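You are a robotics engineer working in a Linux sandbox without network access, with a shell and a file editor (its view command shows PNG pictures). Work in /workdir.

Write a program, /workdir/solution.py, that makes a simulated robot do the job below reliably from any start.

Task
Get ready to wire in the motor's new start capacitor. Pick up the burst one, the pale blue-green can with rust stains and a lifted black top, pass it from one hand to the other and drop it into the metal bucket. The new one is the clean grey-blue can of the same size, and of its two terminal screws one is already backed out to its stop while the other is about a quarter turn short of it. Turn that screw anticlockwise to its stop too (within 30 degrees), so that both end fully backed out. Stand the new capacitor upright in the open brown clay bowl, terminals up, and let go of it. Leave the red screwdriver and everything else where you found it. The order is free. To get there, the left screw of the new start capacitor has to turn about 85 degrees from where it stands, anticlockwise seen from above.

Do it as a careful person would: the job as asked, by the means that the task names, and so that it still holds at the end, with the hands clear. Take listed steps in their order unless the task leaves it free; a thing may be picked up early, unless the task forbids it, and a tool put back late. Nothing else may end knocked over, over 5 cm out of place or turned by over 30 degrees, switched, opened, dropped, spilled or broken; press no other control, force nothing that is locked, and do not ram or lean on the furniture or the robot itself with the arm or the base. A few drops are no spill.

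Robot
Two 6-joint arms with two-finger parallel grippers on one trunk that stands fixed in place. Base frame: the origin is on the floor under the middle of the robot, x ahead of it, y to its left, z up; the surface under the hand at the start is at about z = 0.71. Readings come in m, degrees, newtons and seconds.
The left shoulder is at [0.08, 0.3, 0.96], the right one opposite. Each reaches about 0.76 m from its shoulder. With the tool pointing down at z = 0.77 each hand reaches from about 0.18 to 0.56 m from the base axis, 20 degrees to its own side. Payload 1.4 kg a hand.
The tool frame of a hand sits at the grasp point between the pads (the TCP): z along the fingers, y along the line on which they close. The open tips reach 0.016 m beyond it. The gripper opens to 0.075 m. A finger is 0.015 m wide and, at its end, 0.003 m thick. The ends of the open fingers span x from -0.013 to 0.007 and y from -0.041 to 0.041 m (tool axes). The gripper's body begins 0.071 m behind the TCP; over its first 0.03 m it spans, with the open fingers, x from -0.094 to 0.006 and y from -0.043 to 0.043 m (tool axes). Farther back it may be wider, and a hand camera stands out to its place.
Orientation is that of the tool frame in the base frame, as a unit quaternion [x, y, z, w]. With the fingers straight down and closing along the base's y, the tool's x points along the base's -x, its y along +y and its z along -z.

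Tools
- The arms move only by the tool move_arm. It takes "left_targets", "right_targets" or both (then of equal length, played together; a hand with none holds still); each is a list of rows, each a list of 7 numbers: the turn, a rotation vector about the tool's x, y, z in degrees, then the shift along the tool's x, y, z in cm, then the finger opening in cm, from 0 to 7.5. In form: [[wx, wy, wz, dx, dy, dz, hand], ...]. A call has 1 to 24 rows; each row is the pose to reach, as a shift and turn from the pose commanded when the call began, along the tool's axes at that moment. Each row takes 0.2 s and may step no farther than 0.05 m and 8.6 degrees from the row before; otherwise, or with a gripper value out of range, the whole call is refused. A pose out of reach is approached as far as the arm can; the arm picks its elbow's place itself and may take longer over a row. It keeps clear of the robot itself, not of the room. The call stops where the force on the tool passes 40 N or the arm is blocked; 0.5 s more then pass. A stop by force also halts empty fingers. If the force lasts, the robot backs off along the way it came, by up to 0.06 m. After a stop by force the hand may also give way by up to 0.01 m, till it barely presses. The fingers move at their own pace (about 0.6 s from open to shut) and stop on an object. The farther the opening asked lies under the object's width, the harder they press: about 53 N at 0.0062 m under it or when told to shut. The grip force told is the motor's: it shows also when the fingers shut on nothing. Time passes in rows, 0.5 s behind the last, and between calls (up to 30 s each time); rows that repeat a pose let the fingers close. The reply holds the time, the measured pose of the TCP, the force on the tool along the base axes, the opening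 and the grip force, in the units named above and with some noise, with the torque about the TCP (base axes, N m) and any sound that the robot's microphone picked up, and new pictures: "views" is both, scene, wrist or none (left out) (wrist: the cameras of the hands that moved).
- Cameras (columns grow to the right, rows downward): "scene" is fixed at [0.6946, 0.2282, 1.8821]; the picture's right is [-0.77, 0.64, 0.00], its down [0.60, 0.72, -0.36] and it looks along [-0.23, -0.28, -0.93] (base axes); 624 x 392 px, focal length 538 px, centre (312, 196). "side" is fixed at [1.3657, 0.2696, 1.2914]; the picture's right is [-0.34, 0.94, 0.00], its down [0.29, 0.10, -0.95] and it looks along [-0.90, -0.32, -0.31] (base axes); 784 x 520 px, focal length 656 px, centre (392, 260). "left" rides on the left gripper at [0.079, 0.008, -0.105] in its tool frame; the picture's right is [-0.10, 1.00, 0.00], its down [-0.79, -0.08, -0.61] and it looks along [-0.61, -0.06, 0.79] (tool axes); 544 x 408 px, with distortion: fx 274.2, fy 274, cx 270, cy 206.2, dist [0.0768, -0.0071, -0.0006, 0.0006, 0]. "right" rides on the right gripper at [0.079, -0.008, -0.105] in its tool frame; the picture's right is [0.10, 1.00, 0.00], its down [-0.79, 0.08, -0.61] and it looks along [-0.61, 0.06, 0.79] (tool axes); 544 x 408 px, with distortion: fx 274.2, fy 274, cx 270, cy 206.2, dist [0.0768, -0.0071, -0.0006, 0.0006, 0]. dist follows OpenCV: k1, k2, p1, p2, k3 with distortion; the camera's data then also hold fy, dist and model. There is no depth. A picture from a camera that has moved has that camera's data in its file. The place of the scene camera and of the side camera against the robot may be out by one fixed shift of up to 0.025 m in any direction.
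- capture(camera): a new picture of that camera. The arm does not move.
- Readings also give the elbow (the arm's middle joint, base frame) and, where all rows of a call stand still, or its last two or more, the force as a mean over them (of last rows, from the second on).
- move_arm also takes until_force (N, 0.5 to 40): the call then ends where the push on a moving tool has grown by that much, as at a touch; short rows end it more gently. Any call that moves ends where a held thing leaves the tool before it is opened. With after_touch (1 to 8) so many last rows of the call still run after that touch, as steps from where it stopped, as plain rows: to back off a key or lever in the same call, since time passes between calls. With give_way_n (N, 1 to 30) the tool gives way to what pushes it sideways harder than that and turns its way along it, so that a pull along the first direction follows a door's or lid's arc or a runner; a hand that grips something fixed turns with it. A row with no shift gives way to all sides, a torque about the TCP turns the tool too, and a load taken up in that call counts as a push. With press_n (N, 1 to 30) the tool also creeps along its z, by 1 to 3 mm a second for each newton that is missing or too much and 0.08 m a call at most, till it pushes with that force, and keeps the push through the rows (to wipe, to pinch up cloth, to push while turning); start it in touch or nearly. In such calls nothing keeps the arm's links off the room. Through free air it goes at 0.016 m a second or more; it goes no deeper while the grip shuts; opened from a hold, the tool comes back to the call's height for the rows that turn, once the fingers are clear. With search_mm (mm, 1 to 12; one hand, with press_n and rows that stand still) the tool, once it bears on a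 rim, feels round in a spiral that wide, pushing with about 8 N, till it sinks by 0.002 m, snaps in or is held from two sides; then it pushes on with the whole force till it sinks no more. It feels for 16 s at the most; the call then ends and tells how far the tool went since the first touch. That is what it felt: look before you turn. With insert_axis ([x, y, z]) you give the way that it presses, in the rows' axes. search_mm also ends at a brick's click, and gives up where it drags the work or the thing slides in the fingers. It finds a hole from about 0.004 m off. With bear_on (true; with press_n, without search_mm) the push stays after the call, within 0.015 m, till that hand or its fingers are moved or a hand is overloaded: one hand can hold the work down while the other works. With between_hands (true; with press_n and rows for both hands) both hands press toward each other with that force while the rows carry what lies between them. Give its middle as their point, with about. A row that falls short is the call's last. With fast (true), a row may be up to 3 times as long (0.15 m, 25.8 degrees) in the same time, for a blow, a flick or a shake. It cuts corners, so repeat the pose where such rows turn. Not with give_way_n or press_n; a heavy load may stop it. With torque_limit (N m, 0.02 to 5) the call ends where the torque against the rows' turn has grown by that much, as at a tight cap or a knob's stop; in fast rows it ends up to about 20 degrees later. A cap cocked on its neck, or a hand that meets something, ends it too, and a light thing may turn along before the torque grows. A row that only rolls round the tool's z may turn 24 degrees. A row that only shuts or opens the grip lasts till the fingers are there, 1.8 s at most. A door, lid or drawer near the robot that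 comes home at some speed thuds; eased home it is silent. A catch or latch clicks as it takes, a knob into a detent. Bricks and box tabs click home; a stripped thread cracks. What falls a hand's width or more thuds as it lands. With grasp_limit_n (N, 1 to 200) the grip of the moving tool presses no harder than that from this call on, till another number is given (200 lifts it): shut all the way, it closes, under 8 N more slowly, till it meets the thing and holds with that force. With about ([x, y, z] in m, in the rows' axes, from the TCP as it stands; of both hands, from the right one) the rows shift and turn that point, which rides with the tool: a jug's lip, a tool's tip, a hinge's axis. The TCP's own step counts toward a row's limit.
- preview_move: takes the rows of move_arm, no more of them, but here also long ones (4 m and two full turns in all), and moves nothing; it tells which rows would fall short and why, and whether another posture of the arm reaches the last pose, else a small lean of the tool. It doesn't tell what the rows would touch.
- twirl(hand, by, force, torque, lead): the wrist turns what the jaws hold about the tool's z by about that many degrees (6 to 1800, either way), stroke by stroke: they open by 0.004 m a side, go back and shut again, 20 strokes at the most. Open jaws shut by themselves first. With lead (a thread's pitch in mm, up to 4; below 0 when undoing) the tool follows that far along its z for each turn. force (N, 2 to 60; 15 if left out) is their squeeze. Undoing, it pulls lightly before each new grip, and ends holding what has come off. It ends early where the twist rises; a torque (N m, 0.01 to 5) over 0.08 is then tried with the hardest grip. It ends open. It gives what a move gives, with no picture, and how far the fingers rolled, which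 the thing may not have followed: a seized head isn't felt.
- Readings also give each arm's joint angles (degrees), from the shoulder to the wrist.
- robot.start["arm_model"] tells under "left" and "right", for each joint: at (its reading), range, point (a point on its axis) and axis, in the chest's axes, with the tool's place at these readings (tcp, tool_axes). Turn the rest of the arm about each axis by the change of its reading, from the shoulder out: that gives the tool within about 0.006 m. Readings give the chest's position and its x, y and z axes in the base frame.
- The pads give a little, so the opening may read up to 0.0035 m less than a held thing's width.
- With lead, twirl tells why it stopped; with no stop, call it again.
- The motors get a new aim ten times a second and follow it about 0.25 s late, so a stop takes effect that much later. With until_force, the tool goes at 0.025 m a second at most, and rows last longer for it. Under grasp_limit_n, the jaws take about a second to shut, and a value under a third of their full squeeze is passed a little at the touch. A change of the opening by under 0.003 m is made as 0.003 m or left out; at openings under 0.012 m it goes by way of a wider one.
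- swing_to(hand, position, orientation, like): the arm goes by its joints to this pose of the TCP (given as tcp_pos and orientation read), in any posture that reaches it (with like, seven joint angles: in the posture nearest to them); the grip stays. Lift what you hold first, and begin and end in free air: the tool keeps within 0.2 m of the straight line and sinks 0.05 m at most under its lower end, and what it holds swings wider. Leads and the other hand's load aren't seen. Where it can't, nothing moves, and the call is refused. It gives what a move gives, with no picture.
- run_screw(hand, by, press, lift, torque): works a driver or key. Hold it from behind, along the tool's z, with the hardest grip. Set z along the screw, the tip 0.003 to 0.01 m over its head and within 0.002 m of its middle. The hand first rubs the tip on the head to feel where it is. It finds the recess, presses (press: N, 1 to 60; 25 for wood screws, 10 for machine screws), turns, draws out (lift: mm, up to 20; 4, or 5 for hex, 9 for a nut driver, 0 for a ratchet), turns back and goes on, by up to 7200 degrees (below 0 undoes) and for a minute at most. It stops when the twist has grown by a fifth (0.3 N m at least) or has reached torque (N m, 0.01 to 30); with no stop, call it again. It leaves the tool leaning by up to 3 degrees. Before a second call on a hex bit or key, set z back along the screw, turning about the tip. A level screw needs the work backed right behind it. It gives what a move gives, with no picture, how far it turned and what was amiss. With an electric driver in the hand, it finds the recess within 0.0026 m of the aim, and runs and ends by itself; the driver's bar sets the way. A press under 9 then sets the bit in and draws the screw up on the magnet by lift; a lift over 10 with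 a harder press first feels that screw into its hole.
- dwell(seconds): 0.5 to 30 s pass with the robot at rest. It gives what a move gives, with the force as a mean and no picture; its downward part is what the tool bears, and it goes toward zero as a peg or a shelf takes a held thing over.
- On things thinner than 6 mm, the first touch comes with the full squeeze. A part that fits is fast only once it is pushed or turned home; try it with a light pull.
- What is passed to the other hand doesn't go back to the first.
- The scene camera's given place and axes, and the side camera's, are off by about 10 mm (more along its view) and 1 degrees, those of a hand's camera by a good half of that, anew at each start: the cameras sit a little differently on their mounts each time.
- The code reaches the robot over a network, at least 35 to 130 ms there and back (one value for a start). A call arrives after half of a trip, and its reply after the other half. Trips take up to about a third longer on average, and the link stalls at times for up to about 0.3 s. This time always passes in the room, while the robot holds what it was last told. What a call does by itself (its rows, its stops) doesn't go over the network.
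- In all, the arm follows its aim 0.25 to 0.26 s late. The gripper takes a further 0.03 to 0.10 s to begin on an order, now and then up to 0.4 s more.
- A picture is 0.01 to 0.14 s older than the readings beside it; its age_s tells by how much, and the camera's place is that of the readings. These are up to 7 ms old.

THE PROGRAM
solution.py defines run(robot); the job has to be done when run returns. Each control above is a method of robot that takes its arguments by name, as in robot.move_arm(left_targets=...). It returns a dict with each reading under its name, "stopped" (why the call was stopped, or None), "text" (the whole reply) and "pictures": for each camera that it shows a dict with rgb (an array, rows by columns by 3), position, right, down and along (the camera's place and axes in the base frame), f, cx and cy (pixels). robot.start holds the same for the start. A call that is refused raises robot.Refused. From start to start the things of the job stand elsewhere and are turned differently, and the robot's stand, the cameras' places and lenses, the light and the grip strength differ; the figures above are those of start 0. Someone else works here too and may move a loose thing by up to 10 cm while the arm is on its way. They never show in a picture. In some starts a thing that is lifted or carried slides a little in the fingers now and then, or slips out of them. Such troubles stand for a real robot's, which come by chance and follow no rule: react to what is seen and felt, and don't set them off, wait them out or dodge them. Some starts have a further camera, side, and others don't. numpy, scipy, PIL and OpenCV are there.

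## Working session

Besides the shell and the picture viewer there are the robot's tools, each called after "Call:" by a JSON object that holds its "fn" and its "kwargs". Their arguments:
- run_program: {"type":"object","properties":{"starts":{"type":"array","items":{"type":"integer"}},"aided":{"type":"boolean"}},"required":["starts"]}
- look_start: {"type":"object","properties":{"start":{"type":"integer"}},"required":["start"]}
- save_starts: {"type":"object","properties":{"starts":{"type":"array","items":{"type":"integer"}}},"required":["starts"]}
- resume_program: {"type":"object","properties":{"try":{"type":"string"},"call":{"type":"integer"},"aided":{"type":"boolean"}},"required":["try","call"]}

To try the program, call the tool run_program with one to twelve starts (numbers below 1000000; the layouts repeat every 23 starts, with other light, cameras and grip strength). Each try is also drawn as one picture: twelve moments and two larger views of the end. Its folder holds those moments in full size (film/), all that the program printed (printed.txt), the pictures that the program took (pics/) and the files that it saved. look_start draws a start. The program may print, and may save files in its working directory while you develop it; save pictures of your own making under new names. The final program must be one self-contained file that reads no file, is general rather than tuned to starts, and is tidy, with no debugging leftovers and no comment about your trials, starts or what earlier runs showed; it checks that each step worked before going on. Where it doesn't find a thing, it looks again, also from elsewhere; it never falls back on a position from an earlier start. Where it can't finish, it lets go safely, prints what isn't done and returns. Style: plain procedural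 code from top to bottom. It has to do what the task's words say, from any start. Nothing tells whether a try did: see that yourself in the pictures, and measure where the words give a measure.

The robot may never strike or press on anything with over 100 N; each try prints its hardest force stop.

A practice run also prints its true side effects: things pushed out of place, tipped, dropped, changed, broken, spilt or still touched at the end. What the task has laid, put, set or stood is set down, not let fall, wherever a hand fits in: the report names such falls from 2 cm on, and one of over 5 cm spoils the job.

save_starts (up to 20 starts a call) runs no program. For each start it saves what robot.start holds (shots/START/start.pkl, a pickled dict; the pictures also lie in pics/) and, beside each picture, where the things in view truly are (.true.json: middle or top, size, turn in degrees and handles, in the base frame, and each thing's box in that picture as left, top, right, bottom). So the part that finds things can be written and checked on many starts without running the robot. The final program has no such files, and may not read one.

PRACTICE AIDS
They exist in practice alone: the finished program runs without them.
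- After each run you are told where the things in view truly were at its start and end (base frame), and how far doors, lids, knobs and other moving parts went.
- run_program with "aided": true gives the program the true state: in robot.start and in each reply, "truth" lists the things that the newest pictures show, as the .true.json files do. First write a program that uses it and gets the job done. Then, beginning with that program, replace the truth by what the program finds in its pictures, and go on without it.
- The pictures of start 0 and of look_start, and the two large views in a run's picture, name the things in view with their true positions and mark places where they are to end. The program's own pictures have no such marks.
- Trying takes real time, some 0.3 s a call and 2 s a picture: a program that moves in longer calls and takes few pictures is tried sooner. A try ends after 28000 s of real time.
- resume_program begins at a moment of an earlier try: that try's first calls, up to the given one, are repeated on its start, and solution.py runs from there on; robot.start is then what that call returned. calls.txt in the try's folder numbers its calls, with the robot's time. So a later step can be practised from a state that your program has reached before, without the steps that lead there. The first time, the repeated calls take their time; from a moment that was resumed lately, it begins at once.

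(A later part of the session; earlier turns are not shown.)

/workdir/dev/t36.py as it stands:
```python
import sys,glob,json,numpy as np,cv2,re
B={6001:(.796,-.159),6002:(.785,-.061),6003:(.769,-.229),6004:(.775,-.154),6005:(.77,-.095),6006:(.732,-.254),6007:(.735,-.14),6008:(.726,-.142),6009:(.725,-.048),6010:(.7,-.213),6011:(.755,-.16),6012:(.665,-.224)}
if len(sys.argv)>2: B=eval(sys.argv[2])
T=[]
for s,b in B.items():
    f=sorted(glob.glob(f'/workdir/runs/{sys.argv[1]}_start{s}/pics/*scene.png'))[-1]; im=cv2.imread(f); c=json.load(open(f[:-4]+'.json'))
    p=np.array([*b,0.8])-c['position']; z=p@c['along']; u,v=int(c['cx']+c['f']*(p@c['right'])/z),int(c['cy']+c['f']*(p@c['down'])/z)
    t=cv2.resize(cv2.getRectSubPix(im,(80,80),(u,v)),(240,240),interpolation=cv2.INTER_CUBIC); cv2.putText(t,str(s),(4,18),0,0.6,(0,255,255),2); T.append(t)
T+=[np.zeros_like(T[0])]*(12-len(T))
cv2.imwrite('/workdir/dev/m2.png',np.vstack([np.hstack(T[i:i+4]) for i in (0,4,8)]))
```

Call:
{"fn": "run_program", "kwargs": {"starts": [7001,7002,7003,7004,7005,7006,7007,7008,7009,7010,7011,7012]}}

```text
start 7001: the program ran to its end; ended at 248 s after 171 calls; force stops 0; side effects: none; picture: runs/049_start7001/film.png
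truly, at the start (base frame, m): burst start capacitor middle [0.511, -0.24, 0.735], turned -90.0 degrees; metal bucket middle [0.631, 0.252, 0.84], turned 8.0 degrees; new start capacitor middle [0.529, -0.1, 0.735], turned -90.0 degrees; clay bowl middle [0.665, -0.224, 0.748], turned 3.0 degrees; red screwdriver middle [0.502, -0.447, 0.723], turned -90.0 degrees; metal bucket handle middle [0.644, 0.16, 0.945], turned to 93.0 degrees (shut 93.0, open -93.0)
truly, at the end (base frame, m): burst start capacitor middle [0.658, 0.303, 0.739], turned -115.0 degrees; metal bucket middle [0.634, 0.251, 0.84], turned 8.0 degrees; left screw of the new start capacitor middle [0.661, -0.213, 0.829], turned to 1200.0 degrees (shut 0.0, open 1200.0); new start capacitor middle [0.664, -0.222, 0.776], turned -83.0 degrees; clay bowl middle [0.665, -0.224, 0.748], turned 3.0 degrees; red screwdriver middle [0.502, -0.447, 0.723], turned -90.0 degrees; right screw of the new start capacitor middle [0.663, -0.231, 0.829], turned to 1200.0 degrees (shut 0.0, open 1200.0)
truly, parts that move: metal bucket handle turns from 93 (shut) to -93 (open) degrees: 93 at the start, 93 to 93 on the way, 93 at the end; left screw of the new start capacitor turns from 0 (shut) to 1200 (open) degrees: 1110 at the start, 1109.9 to 1200 on the way, 1200 at the end; right screw of the new start capacitor turns from 0 (shut) to 1200 (open) degrees: 1200 at the start, 1200 to 1200 on the way, 1200 at the end; left screw of the burst start capacitor turns from 0 (shut) to 1200 (open) degrees: 300 at the start, 300 to 300 on the way, 300 at the end; right screw of the burst start capacitor turns from 0 (shut) to 1200 (open) degrees: 300 at the start, 300 to 300 on the way, 300 at the end; blue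 reset button slides from 0 (shut) to 6 (open) mm: -0 at the start, -0 to -0 on the way, -0 at the end; green start button slides from 0 (shut) to 6 (open) mm: -0 at the start, -0 to -0 on the way, -0 at the end; red stop button slides from 0 (shut) to 6 (open) mm: -0 at the start, -0 to -0 on the way, -0 at the end
Done: the burst capacitor is in the bucket
Done: the new capacitor's left screw is backed out
Done: the new capacitor stands in the bowl

start 7002: the program ran to its end; ended at 255 s after 169 calls; force stops 0; side effects: none; picture: runs/049_start7002/film.png
truly, at the start (base frame, m): burst start capacitor middle [0.511, -0.24, 0.735], turned -90.0 degrees; metal bucket middle [0.492, 0.245, 0.84], turned -176.0 degrees; new start capacitor middle [0.529, -0.1, 0.735], turned -90.0 degrees; clay bowl middle [0.766, -0.047, 0.748], turned -64.0 degrees; red screwdriver middle [0.502, -0.447, 0.723], turned -90.0 degrees; metal bucket handle middle [0.485, 0.337, 0.945], turned to 93.0 degrees (shut 93.0, open -93.0)
truly, at the end (base frame, m): burst start capacitor middle [0.498, 0.267, 0.739], turned -98.0 degrees; metal bucket middle [0.493, 0.245, 0.84], turned -176.0 degrees; new start capacitor middle [0.764, -0.046, 0.776], turned -70.0 degrees; clay bowl middle [0.766, -0.047, 0.748], turned -64.0 degrees; red screwdriver middle [0.502, -0.447, 0.723], turned -90.0 degrees; metal bucket handle middle [0.486, 0.337, 0.945], turned to 93.0 degrees (shut 93.0, open -93.0)
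truly, parts that move: metal bucket handle turns from 93 (shut) to -93 (open) degrees: 93 at the start, 93 to 93 on the way, 93 at the end; right screw of the new start capacitor turns from 0 (shut) to 1200 (open) degrees: 1200 at the start, 1200 to 1200 on the way, 1200 at the end; left screw of the new start capacitor turns from 0 (shut) to 1200 (open) degrees: 1110 at the start, 1109.6 to 1200 on the way, 1200 at the end; meter dial turns from 0 (shut) to 135 (open) degrees: 0 at the start, 0 to 0 on the way, 0 at the end
Done: the burst capacitor is in the bucket
Done: the new capacitor's left screw is backed out
Done: the new capacitor stands in the bowl

start 7003: the program ran to its end; ended at 264 s after 174 calls; force stops 0; side effects: none; picture: runs/049_start7003/film.png
truly, at the start (base frame, m): burst start capacitor middle [0.511, -0.24, 0.735], turned -90.0 degrees; metal bucket middle [0.498, 0.185, 0.84], turned 1.0 degrees; new start capacitor middle [0.529, -0.1, 0.735], turned -90.0 degrees; clay bowl middle [0.768, -0.043, 0.748], turned -40.0 degrees; red screwdriver middle [0.502, -0.447, 0.723], turned -90.0 degrees; metal bucket handle middle [0.5, 0.092, 0.945], turned to 93.0 degrees (shut 93.0, open -93.0)
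truly, at the end (base frame, m): burst start capacitor middle [0.546, 0.173, 0.775], turned -164.0 degrees; metal bucket middle [0.499, 0.185, 0.84], turned 1.0 degrees; new start capacitor middle [0.768, -0.046, 0.776], turned -90.0 degrees; clay bowl middle [0.768, -0.043, 0.748], turned -40.0 degrees; red screwdriver middle [0.502, -0.447, 0.723], turned -90.0 degrees
truly, parts that move: metal bucket handle turns from 93 (shut) to -93 (open) degrees: 93 at the start, 93 to 93 on the way, 93 at the end; right screw of the new start capacitor turns from 0 (shut) to 1200 (open) degrees: 1200 at the start, 1199.8 to 1200 on the way, 1200 at the end; left screw of the new start capacitor turns from 0 (shut) to 1200 (open) degrees: 1110 at the start, 1110 to 1200 on the way, 1200 at the end; meter dial turns from 0 (shut) to 135 (open) degrees: 0 at the start, 0 to 0 on the way, 0 at the end
Done: the burst capacitor is in the bucket
Done: the new capacitor's left screw is backed out
Done: the new capacitor stands in the bowl

start 7004: the program ran to its end; ended at 290 s after 194 calls; force stops 0; side effects: none; picture: runs/049_start7004/film.png
truly, at the start (base frame, m): burst start capacitor middle [0.511, -0.19, 0.735], turned -90.0 degrees; metal bucket middle [0.625, 0.312, 0.84], turned -148.0 degrees; new start capacitor middle [0.529, -0.05, 0.735], turned -90.0 degrees; clay bowl middle [0.706, -0.119, 0.748], turned 35.0 degrees; red screwdriver middle [0.502, -0.397, 0.723], turned -90.0 degrees; left screw of the burst start capacitor middle [0.567, -0.18, 0.736], turned to 300.0 degrees (shut 0.0, open 1200.0); metal bucket handle middle [0.576, 0.39, 0.945], turned to 93.0 degrees (shut 93.0, open -93.0); right screw of the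 new start capacitor middle [0.583, -0.059, 0.737], turned to 1200.0 degrees (shut 0.0, open 1200.0)
truly, at the end (base frame, m): burst start capacitor middle [0.635, 0.294, 0.739], turned 88.0 degrees; metal bucket middle [0.628, 0.312, 0.84], turned -148.0 degrees; new start capacitor middle [0.705, -0.116, 0.776], turned -84.0 degrees; clay bowl middle [0.706, -0.119, 0.748], turned 35.0 degrees; red screwdriver middle [0.502, -0.397, 0.723], turned -90.0 degrees; metal bucket handle middle [0.579, 0.39, 0.945], turned to 93.0 degrees (shut 93.0, open -93.0)
truly, parts that move: left screw of the burst start capacitor turns from 0 (shut) to 1200 (open) degrees: 300 at the start, 300 to 300 on the way, 300 at the end; metal bucket handle turns from 93 (shut) to -93 (open) degrees: 93 at the start, 93 to 93 on the way, 93 at the end; right screw of the new start capacitor turns from 0 (shut) to 1200 (open) degrees: 1200 at the start, 1200 to 1200 on the way, 1200 at the end; right screw of the burst start capacitor turns from 0 (shut) to 1200 (open) degrees: 300 at the start, 300 to 300 on the way, 300 at the end; left screw of the new start capacitor turns from 0 (shut) to 1200 (open) degrees: 1110 at the start, 1109.9 to 1200 on the way, 1200 at the end
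Done: the burst capacitor is in the bucket
Done: the new capacitor's left screw is backed out
stand_new_can: stopped in row 4 (right hand): the held thing left the tool; the commanded pose is now the measured one
Done: the new capacitor stands in the bowl

start 7005: the program ran to its end; ended at 251 s after 163 calls; force stops 0; side effects: none; picture: runs/049_start7005/film.png
truly, at the start (base frame, m): burst start capacitor middle [0.511, -0.14, 0.735], turned -90.0 degrees; metal bucket middle [0.549, 0.393, 0.84], turned -132.0 degrees; new start capacitor middle [0.529, 0.0, 0.735], turned -90.0 degrees; clay bowl middle [0.725, 0.023, 0.748], turned -135.0 degrees; red screwdriver middle [0.502, -0.347, 0.723], turned -90.0 degrees; metal bucket handle middle [0.48, 0.455, 0.945], turned to 93.0 degrees (shut 93.0, open -93.0); right screw of the new start capacitor middle [0.583, -0.009, 0.737], turned to 1200.0 degrees (shut 0.0, open 1200.0)
truly, at the end (base frame, m): burst start capacitor middle [0.57, 0.398, 0.739], turned -85.0 degrees; metal bucket middle [0.549, 0.393, 0.84], turned -132.0 degrees; new start capacitor middle [0.729, 0.017, 0.776], turned -63.0 degrees; clay bowl middle [0.725, 0.023, 0.748], turned -135.0 degrees; metal bucket handle middle [0.48, 0.455, 0.945], turned to 93.0 degrees (shut 93.0, open -93.0); red screwdriver middle [0.502, -0.347, 0.723], turned -90.0 degrees
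truly, parts that move: metal bucket handle turns from 93 (shut) to -93 (open) degrees: 93 at the start, 93 to 93 on the way, 93 at the end; right screw of the new start capacitor turns from 0 (shut) to 1200 (open) degrees: 1200 at the start, 1200 to 1200 on the way, 1200 at the end; left screw of the new start capacitor turns from 0 (shut) to 1200 (open) degrees: 1110 at the start, 1109.9 to 1200 on the way, 1200 at the end
Done: the burst capacitor is in the bucket
Done: the new capacitor's left screw is backed out
Done: the new capacitor stands in the bowl

start 7006: the program ran to its end; ended at 267 s after 176 calls; force stops 0; side effects: none; picture: runs/049_start7006/film.png
truly, at the start (base frame, m): burst start capacitor middle [0.511, -0.19, 0.735], turned -90.0 degrees; metal bucket middle [0.627, 0.158, 0.84], turned 85.0 degrees; left screw of the new start capacitor middle [0.583, -0.04, 0.737], turned to 1110.0 degrees (shut 0.0, open 1200.0); new start capacitor middle [0.529, -0.05, 0.735], turned -90.0 degrees; clay bowl middle [0.707, -0.148, 0.748], turned 94.0 degrees; red screwdriver middle [0.502, -0.397, 0.723], turned -90.0 degrees; right screw of the new start capacitor middle [0.583, -0.059, 0.737], turned to 1200.0 degrees (shut 0.0, open 1200.0); metal bucket handle middle [0.719, 0.15, 0.945], turned to 93.0 degrees (shut 93.0, open -93.0)
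truly, at the end (base frame, m): burst start capacitor middle [0.642, 0.138, 0.739], turned 70.0 degrees; metal bucket middle [0.629, 0.157, 0.84], turned 85.0 degrees; new start capacitor middle [0.708, -0.148, 0.776], turned -77.0 degrees; clay bowl middle [0.707, -0.148, 0.748], turned 94.0 degrees; red screwdriver middle [0.502, -0.397, 0.723], turned -90.0 degrees
truly, parts that move: left screw of the new start capacitor turns from 0 (shut) to 1200 (open) degrees: 1110 at the start, 1110 to 1200 on the way, 1200 at the end; right screw of the new start capacitor turns from 0 (shut) to 1200 (open) degrees: 1200 at the start, 1200 to 1200 on the way, 1200 at the end; metal bucket handle turns from 93 (shut) to -93 (open) degrees: 93 at the start, 93 to 93 on the way, 93 at the end; left screw of the burst start capacitor turns from 0 (shut) to 1200 (open) degrees: 300 at the start, 300 to 300 on the way, 300 at the end; green start button slides from 0 (shut) to 6 (open) mm: -0 at the start, -0 to -0 on the way, -0 at the end; blue reset button slides from 0 (shut) to 6 (open) mm: -0 at the start, -0 to -0 on the way, -0 at the end
bin_burst_can: the can isn't where it was
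Done: the burst capacitor is in the bucket
Done: the new capacitor's left screw is backed out
Done: the new capacitor stands in the bowl

start 7007: the program ran to its end; ended at 287 s after 200 calls; force stops 0; side effects: none; picture: runs/049_start7007/film.png
truly, at the start (base frame, m): burst start capacitor middle [0.511, -0.19, 0.735], turned -90.0 degrees; metal bucket middle [0.628, 0.308, 0.84], turned 159.0 degrees; new start capacitor middle [0.529, -0.05, 0.735], turned -90.0 degrees; clay bowl middle [0.716, -0.214, 0.748], turned -113.0 degrees; red screwdriver middle [0.502, -0.397, 0.723], turned -90.0 degrees; right screw of the new start capacitor middle [0.583, -0.059, 0.737], turned to 1200.0 degrees (shut 0.0, open 1200.0); metal bucket handle middle [0.662, 0.394, 0.945], turned to 93.0 degrees (shut 93.0, open -93.0)
truly, at the end (base frame, m): burst start capacitor middle [0.65, 0.284, 0.739], turned 86.0 degrees; metal bucket middle [0.63, 0.306, 0.84], turned 159.0 degrees; left screw of the new start capacitor middle [0.721, -0.197, 0.829], turned to 1200.0 degrees (shut 0.0, open 1200.0); new start capacitor middle [0.725, -0.206, 0.776], turned -82.0 degrees; clay bowl middle [0.716, -0.214, 0.748], turned -113.0 degrees; red screwdriver middle [0.502, -0.397, 0.723], turned -90.0 degrees; metal bucket handle middle [0.664, 0.393, 0.945], turned to 93.0 degrees (shut 93.0, open -93.0)
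truly, parts that move: right screw of the new start capacitor turns from 0 (shut) to 1200 (open) degrees: 1200 at the start, 1200 to 1200 on the way, 1200 at the end; metal bucket handle turns from 93 (shut) to -93 (open) degrees: 93 at the start, 93 to 93 on the way, 93 at the end; left screw of the new start capacitor turns from 0 (shut) to 1200 (open) degrees: 1110 at the start, 1109.8 to 1200 on the way, 1200 at the end; right screw of the burst start capacitor turns from 0 (shut) to 1200 (open) degrees: 300 at the start, 300 to 300 on the way, 300 at the end; left screw of the burst start capacitor turns from 0 (shut) to 1200 (open) degrees: 300 at the start, 300 to 300 on the way, 300 at the end; blue reset button slides from 0 (shut) to 6 (open) mm: -0 at the start, -0 to -0 on the way, -0 at the end; green start button slides from 0 (shut) to 6 (open) mm: -0 at the start, -0 to -0 on the way, -0 at the end; red stop button slides from 0 (shut) to 6 (open) mm: -0 at the start, -0 to -0 on the way, -0 at the end
bin_burst_can: stopped in row 4 (right hand): the held thing left the tool; the commanded pose is now the measured one
bin_burst_can: the can isn't where it was
Done: the burst capacitor is in the bucket
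Done: the new capacitor's left screw is backed out
Done: the new capacitor stands in the bowl

start 7008: the program ran to its end; ended at 281 s after 189 calls; force stops 0; side effects: none; picture: runs/049_start7008/film.png
truly, at the start (base frame, m): burst start capacitor middle [0.511, -0.19, 0.735], turned -90.0 degrees; metal bucket middle [0.623, 0.352, 0.84], turned 119.0 degrees; new start capacitor middle [0.529, -0.05, 0.735], turned -90.0 degrees; clay bowl middle [0.792, -0.096, 0.748], turned -119.0 degrees; red screwdriver middle [0.502, -0.397, 0.723], turned -90.0 degrees; metal bucket handle middle [0.704, 0.396, 0.945], turned to 93.0 degrees (shut 93.0, open -93.0)
truly, at the end (base frame, m): burst start capacitor middle [0.643, 0.386, 0.739], turned -82.0 degrees; metal bucket middle [0.625, 0.352, 0.84], turned 119.0 degrees; new start capacitor middle [0.791, -0.096, 0.776], turned -75.0 degrees; clay bowl middle [0.792, -0.096, 0.748], turned -119.0 degrees; red screwdriver middle [0.502, -0.397, 0.723], turned -90.0 degrees
truly, parts that move: metal bucket handle turns from 93 (shut) to -93 (open) degrees: 93 at the start, 93 to 93 on the way, 93 at the end; right screw of the new start capacitor turns from 0 (shut) to 1200 (open) degrees: 1200 at the start, 1199.6 to 1200 on the way, 1199.6 at the end; left screw of the new start capacitor turns from 0 (shut) to 1200 (open) degrees: 1110 at the start, 1110 to 1200 on the way, 1200 at the end; meter dial turns from 0 (shut) to 135 (open) degrees: 0 at the start, 0 to 0 on the way, 0 at the end
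Done: the burst capacitor is in the bucket
turn_screw: the fingertips don't settle over the screw
Done: the new capacitor's left screw is backed out
Done: the new capacitor stands in the bowl

start 7009: the program ran to its end; ended at 247 s after 166 calls; force stops 0; side effects: none; picture: runs/049_start7009/film.png
truly, at the start (base frame, m): burst start capacitor middle [0.561, -0.24, 0.735], turned -90.0 degrees; metal bucket middle [0.612, 0.209, 0.84], turned -41.0 degrees; new start capacitor middle [0.579, -0.1, 0.735], turned -90.0 degrees; clay bowl middle [0.818, -0.227, 0.748], turned 56.0 degrees; red screwdriver middle [0.552, -0.447, 0.723], turned -90.0 degrees; metal bucket handle middle [0.551, 0.139, 0.945], turned to 93.0 degrees (shut 93.0, open -93.0)
truly, at the end (base frame, m): burst start capacitor middle [0.633, 0.201, 0.739], turned 79.0 degrees; metal bucket middle [0.616, 0.208, 0.84], turned -41.0 degrees; new start capacitor middle [0.82, -0.224, 0.776], turned -85.0 degrees; clay bowl middle [0.818, -0.227, 0.748], turned 56.0 degrees; red screwdriver middle [0.552, -0.447, 0.723], turned -90.0 degrees
truly, parts that move: metal bucket handle turns from 93 (shut) to -93 (open) degrees: 93 at the start, 93 to 93 on the way, 93 at the end; right screw of the new start capacitor turns from 0 (shut) to 1200 (open) degrees: 1200 at the start, 1200 to 1200 on the way, 1200 at the end; left screw of the new start capacitor turns from 0 (shut) to 1200 (open) degrees: 1110 at the start, 1109.7 to 1200 on the way, 1200 at the end; blue reset button slides from 0 (shut) to 6 (open) mm: -0 at the start, -0 to -0 on the way, -0 at the end; green start button slides from 0 (shut) to 6 (open) mm: -0 at the start, -0 to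 -0 on the way, -0 at the end; red stop button slides from 0 (shut) to 6 (open) mm: -0 at the start, -0 to -0 on the way, -0 at the end; meter dial turns from 0 (shut) to 135 (open) degrees: 0 at the start, 0 to 0 on the way, 0 at the end
Done: the burst capacitor is in the bucket
Done: the new capacitor's left screw is backed out
Done: the new capacitor stands in the bowl

start 7010: the program ran to its end; ended at 256 s after 169 calls; force stops 0; side effects: none; picture: runs/049_start7010/film.png
truly, at the start (base frame, m): burst start capacitor middle [0.511, -0.24, 0.735], turned -90.0 degrees; metal bucket middle [0.454, 0.213, 0.84], turned 141.0 degrees; new start capacitor middle [0.529, -0.1, 0.735], turned -90.0 degrees; clay bowl middle [0.749, -0.026, 0.748], turned 128.0 degrees; metal bucket handle middle [0.513, 0.285, 0.945], turned to 93.0 degrees (shut 93.0, open -93.0); red screwdriver middle [0.502, -0.447, 0.723], turned -90.0 degrees
truly, at the end (base frame, m): burst start capacitor middle [0.498, 0.257, 0.739], turned -139.0 degrees; metal bucket middle [0.457, 0.211, 0.84], turned 141.0 degrees; new start capacitor middle [0.748, -0.028, 0.776], turned -68.0 degrees; clay bowl middle [0.749, -0.026, 0.748], turned 128.0 degrees; red screwdriver middle [0.502, -0.447, 0.723], turned -90.0 degrees; metal bucket handle middle [0.516, 0.283, 0.945], turned to 93.0 degrees (shut 93.0, open -93.0)
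truly, parts that move: metal bucket handle turns from 93 (shut) to -93 (open) degrees: 93 at the start, 93 to 93 on the way, 93 at the end; right screw of the new start capacitor turns from 0 (shut) to 1200 (open) degrees: 1200 at the start, 1200 to 1200 on the way, 1200 at the end; left screw of the new start capacitor turns from 0 (shut) to 1200 (open) degrees: 1110 at the start, 1109.8 to 1200 on the way, 1200 at the end
Done: the burst capacitor is in the bucket
Done: the new capacitor's left screw is backed out
Done: the new capacitor stands in the bowl

start 7011: the program ran to its end; ended at 269 s after 174 calls; force stops 0; side effects: none; picture: runs/049_start7011/film.png
truly, at the start (base frame, m): burst start capacitor middle [0.511, -0.19, 0.735], turned -90.0 degrees; metal bucket middle [0.64, 0.282, 0.84], turned -178.0 degrees; new start capacitor middle [0.529, -0.05, 0.735], turned -90.0 degrees; clay bowl middle [0.744, -0.051, 0.748], turned -5.0 degrees; red screwdriver middle [0.502, -0.397, 0.723], turned -90.0 degrees; right screw of the new start capacitor middle [0.583, -0.059, 0.737], turned to 1200.0 degrees (shut 0.0, open 1200.0); metal bucket handle middle [0.637, 0.375, 0.945], turned to 93.0 degrees (shut 93.0, open -93.0)
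truly, at the end (base frame, m): burst start capacitor middle [0.648, 0.282, 0.739], turned -111.0 degrees; metal bucket middle [0.643, 0.281, 0.84], turned -178.0 degrees; new start capacitor middle [0.744, -0.048, 0.776], turned -50.0 degrees; clay bowl middle [0.744, -0.051, 0.748], turned -5.0 degrees; red screwdriver middle [0.502, -0.397, 0.723], turned -90.0 degrees; metal bucket handle middle [0.64, 0.374, 0.945], turned to 93.0 degrees (shut 93.0, open -93.0)
truly, parts that move: right screw of the new start capacitor turns from 0 (shut) to 1200 (open) degrees: 1200 at the start, 1200 to 1200 on the way, 1200 at the end; metal bucket handle turns from 93 (shut) to -93 (open) degrees: 93 at the start, 93 to 93 on the way, 93 at the end; left screw of the burst start capacitor turns from 0 (shut) to 1200 (open) degrees: 300 at the start, 300 to 300 on the way, 300 at the end; right screw of the burst start capacitor turns from 0 (shut) to 1200 (open) degrees: 300 at the start, 300 to 300 on the way, 300 at the end; left screw of the new start capacitor turns from 0 (shut) to 1200 (open) degrees: 1110 at the start, 1109.4 to 1200 on the way, 1199.9 at the end
Done: the burst capacitor is in the bucket
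Done: the new capacitor's left screw is backed out
Done: the new capacitor stands in the bowl

start 7012: the program ran to its end; ended at 253 s after 162 calls; force stops 0; side effects: none; picture: runs/049_start7012/film.png
truly, at the start (base frame, m): burst start capacitor middle [0.561, -0.24, 0.735], turned -90.0 degrees; metal bucket middle [0.585, 0.188, 0.84], turned -5.0 degrees; new start capacitor middle [0.579, -0.1, 0.735], turned -90.0 degrees; clay bowl middle [0.721, -0.288, 0.748], turned 25.0 degrees; red screwdriver middle [0.552, -0.447, 0.723], turned -90.0 degrees; metal bucket handle middle [0.576, 0.096, 0.945], turned to 93.0 degrees (shut 93.0, open -93.0)
truly, at the end (base frame, m): burst start capacitor middle [0.609, 0.129, 0.739], turned 117.0 degrees; metal bucket middle [0.588, 0.188, 0.84], turned -6.0 degrees; left screw of the new start capacitor middle [0.724, -0.27, 0.829], turned to 1200.0 degrees (shut 0.0, open 1200.0); new start capacitor middle [0.727, -0.28, 0.776], turned -89.0 degrees; clay bowl middle [0.721, -0.288, 0.748], turned 25.0 degrees; red screwdriver middle [0.552, -0.447, 0.723], turned -90.0 degrees; right screw of the new start capacitor middle [0.724, -0.289, 0.829], turned to 1200.0 degrees (shut 0.0, open 1200.0)
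truly, parts that move: metal bucket handle turns from 93 (shut) to -93 (open) degrees: 93 at the start, 93 to 93 on the way, 93 at the end; right screw of the new start capacitor turns from 0 (shut) to 1200 (open) degrees: 1200 at the start, 1200 to 1200 on the way, 1200 at the end; left screw of the new start capacitor turns from 0 (shut) to 1200 (open) degrees: 1110 at the start, 1109.8 to 1200 on the way, 1200 at the end
Done: the burst capacitor is in the bucket
Done: the new capacitor's left screw is backed out
Done: the new capacitor stands in the bowl
```

```bash
cd /workdir && cmp solution.py dev/final_C.py && echo same && wc -l solution.py && python3 -m py_compile solution.py && grep -n -i -E "truth|open\(|pickle|imwrite|\.save|debug|trace" solution.py | head; python3 dev/t36.py 049 "{7001:(.665,-.224),7002:(.766,-.047),7003:(.768,-.043),7004:(.706,-.119),7005:(.725,.023),7006:(.707,-.148),7007:(.716,-.214),7008:(.792,-.096),7009:(.818,-.227),7010:(.749,-.026),7011:(.744,-.051),7012:(.721,-.288)}"; ls -la dev/m2.png
```

```text
same
1620 solution.py
-rw-r--r-- 1 agent agent 856656 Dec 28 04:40 dev/m2.png
```

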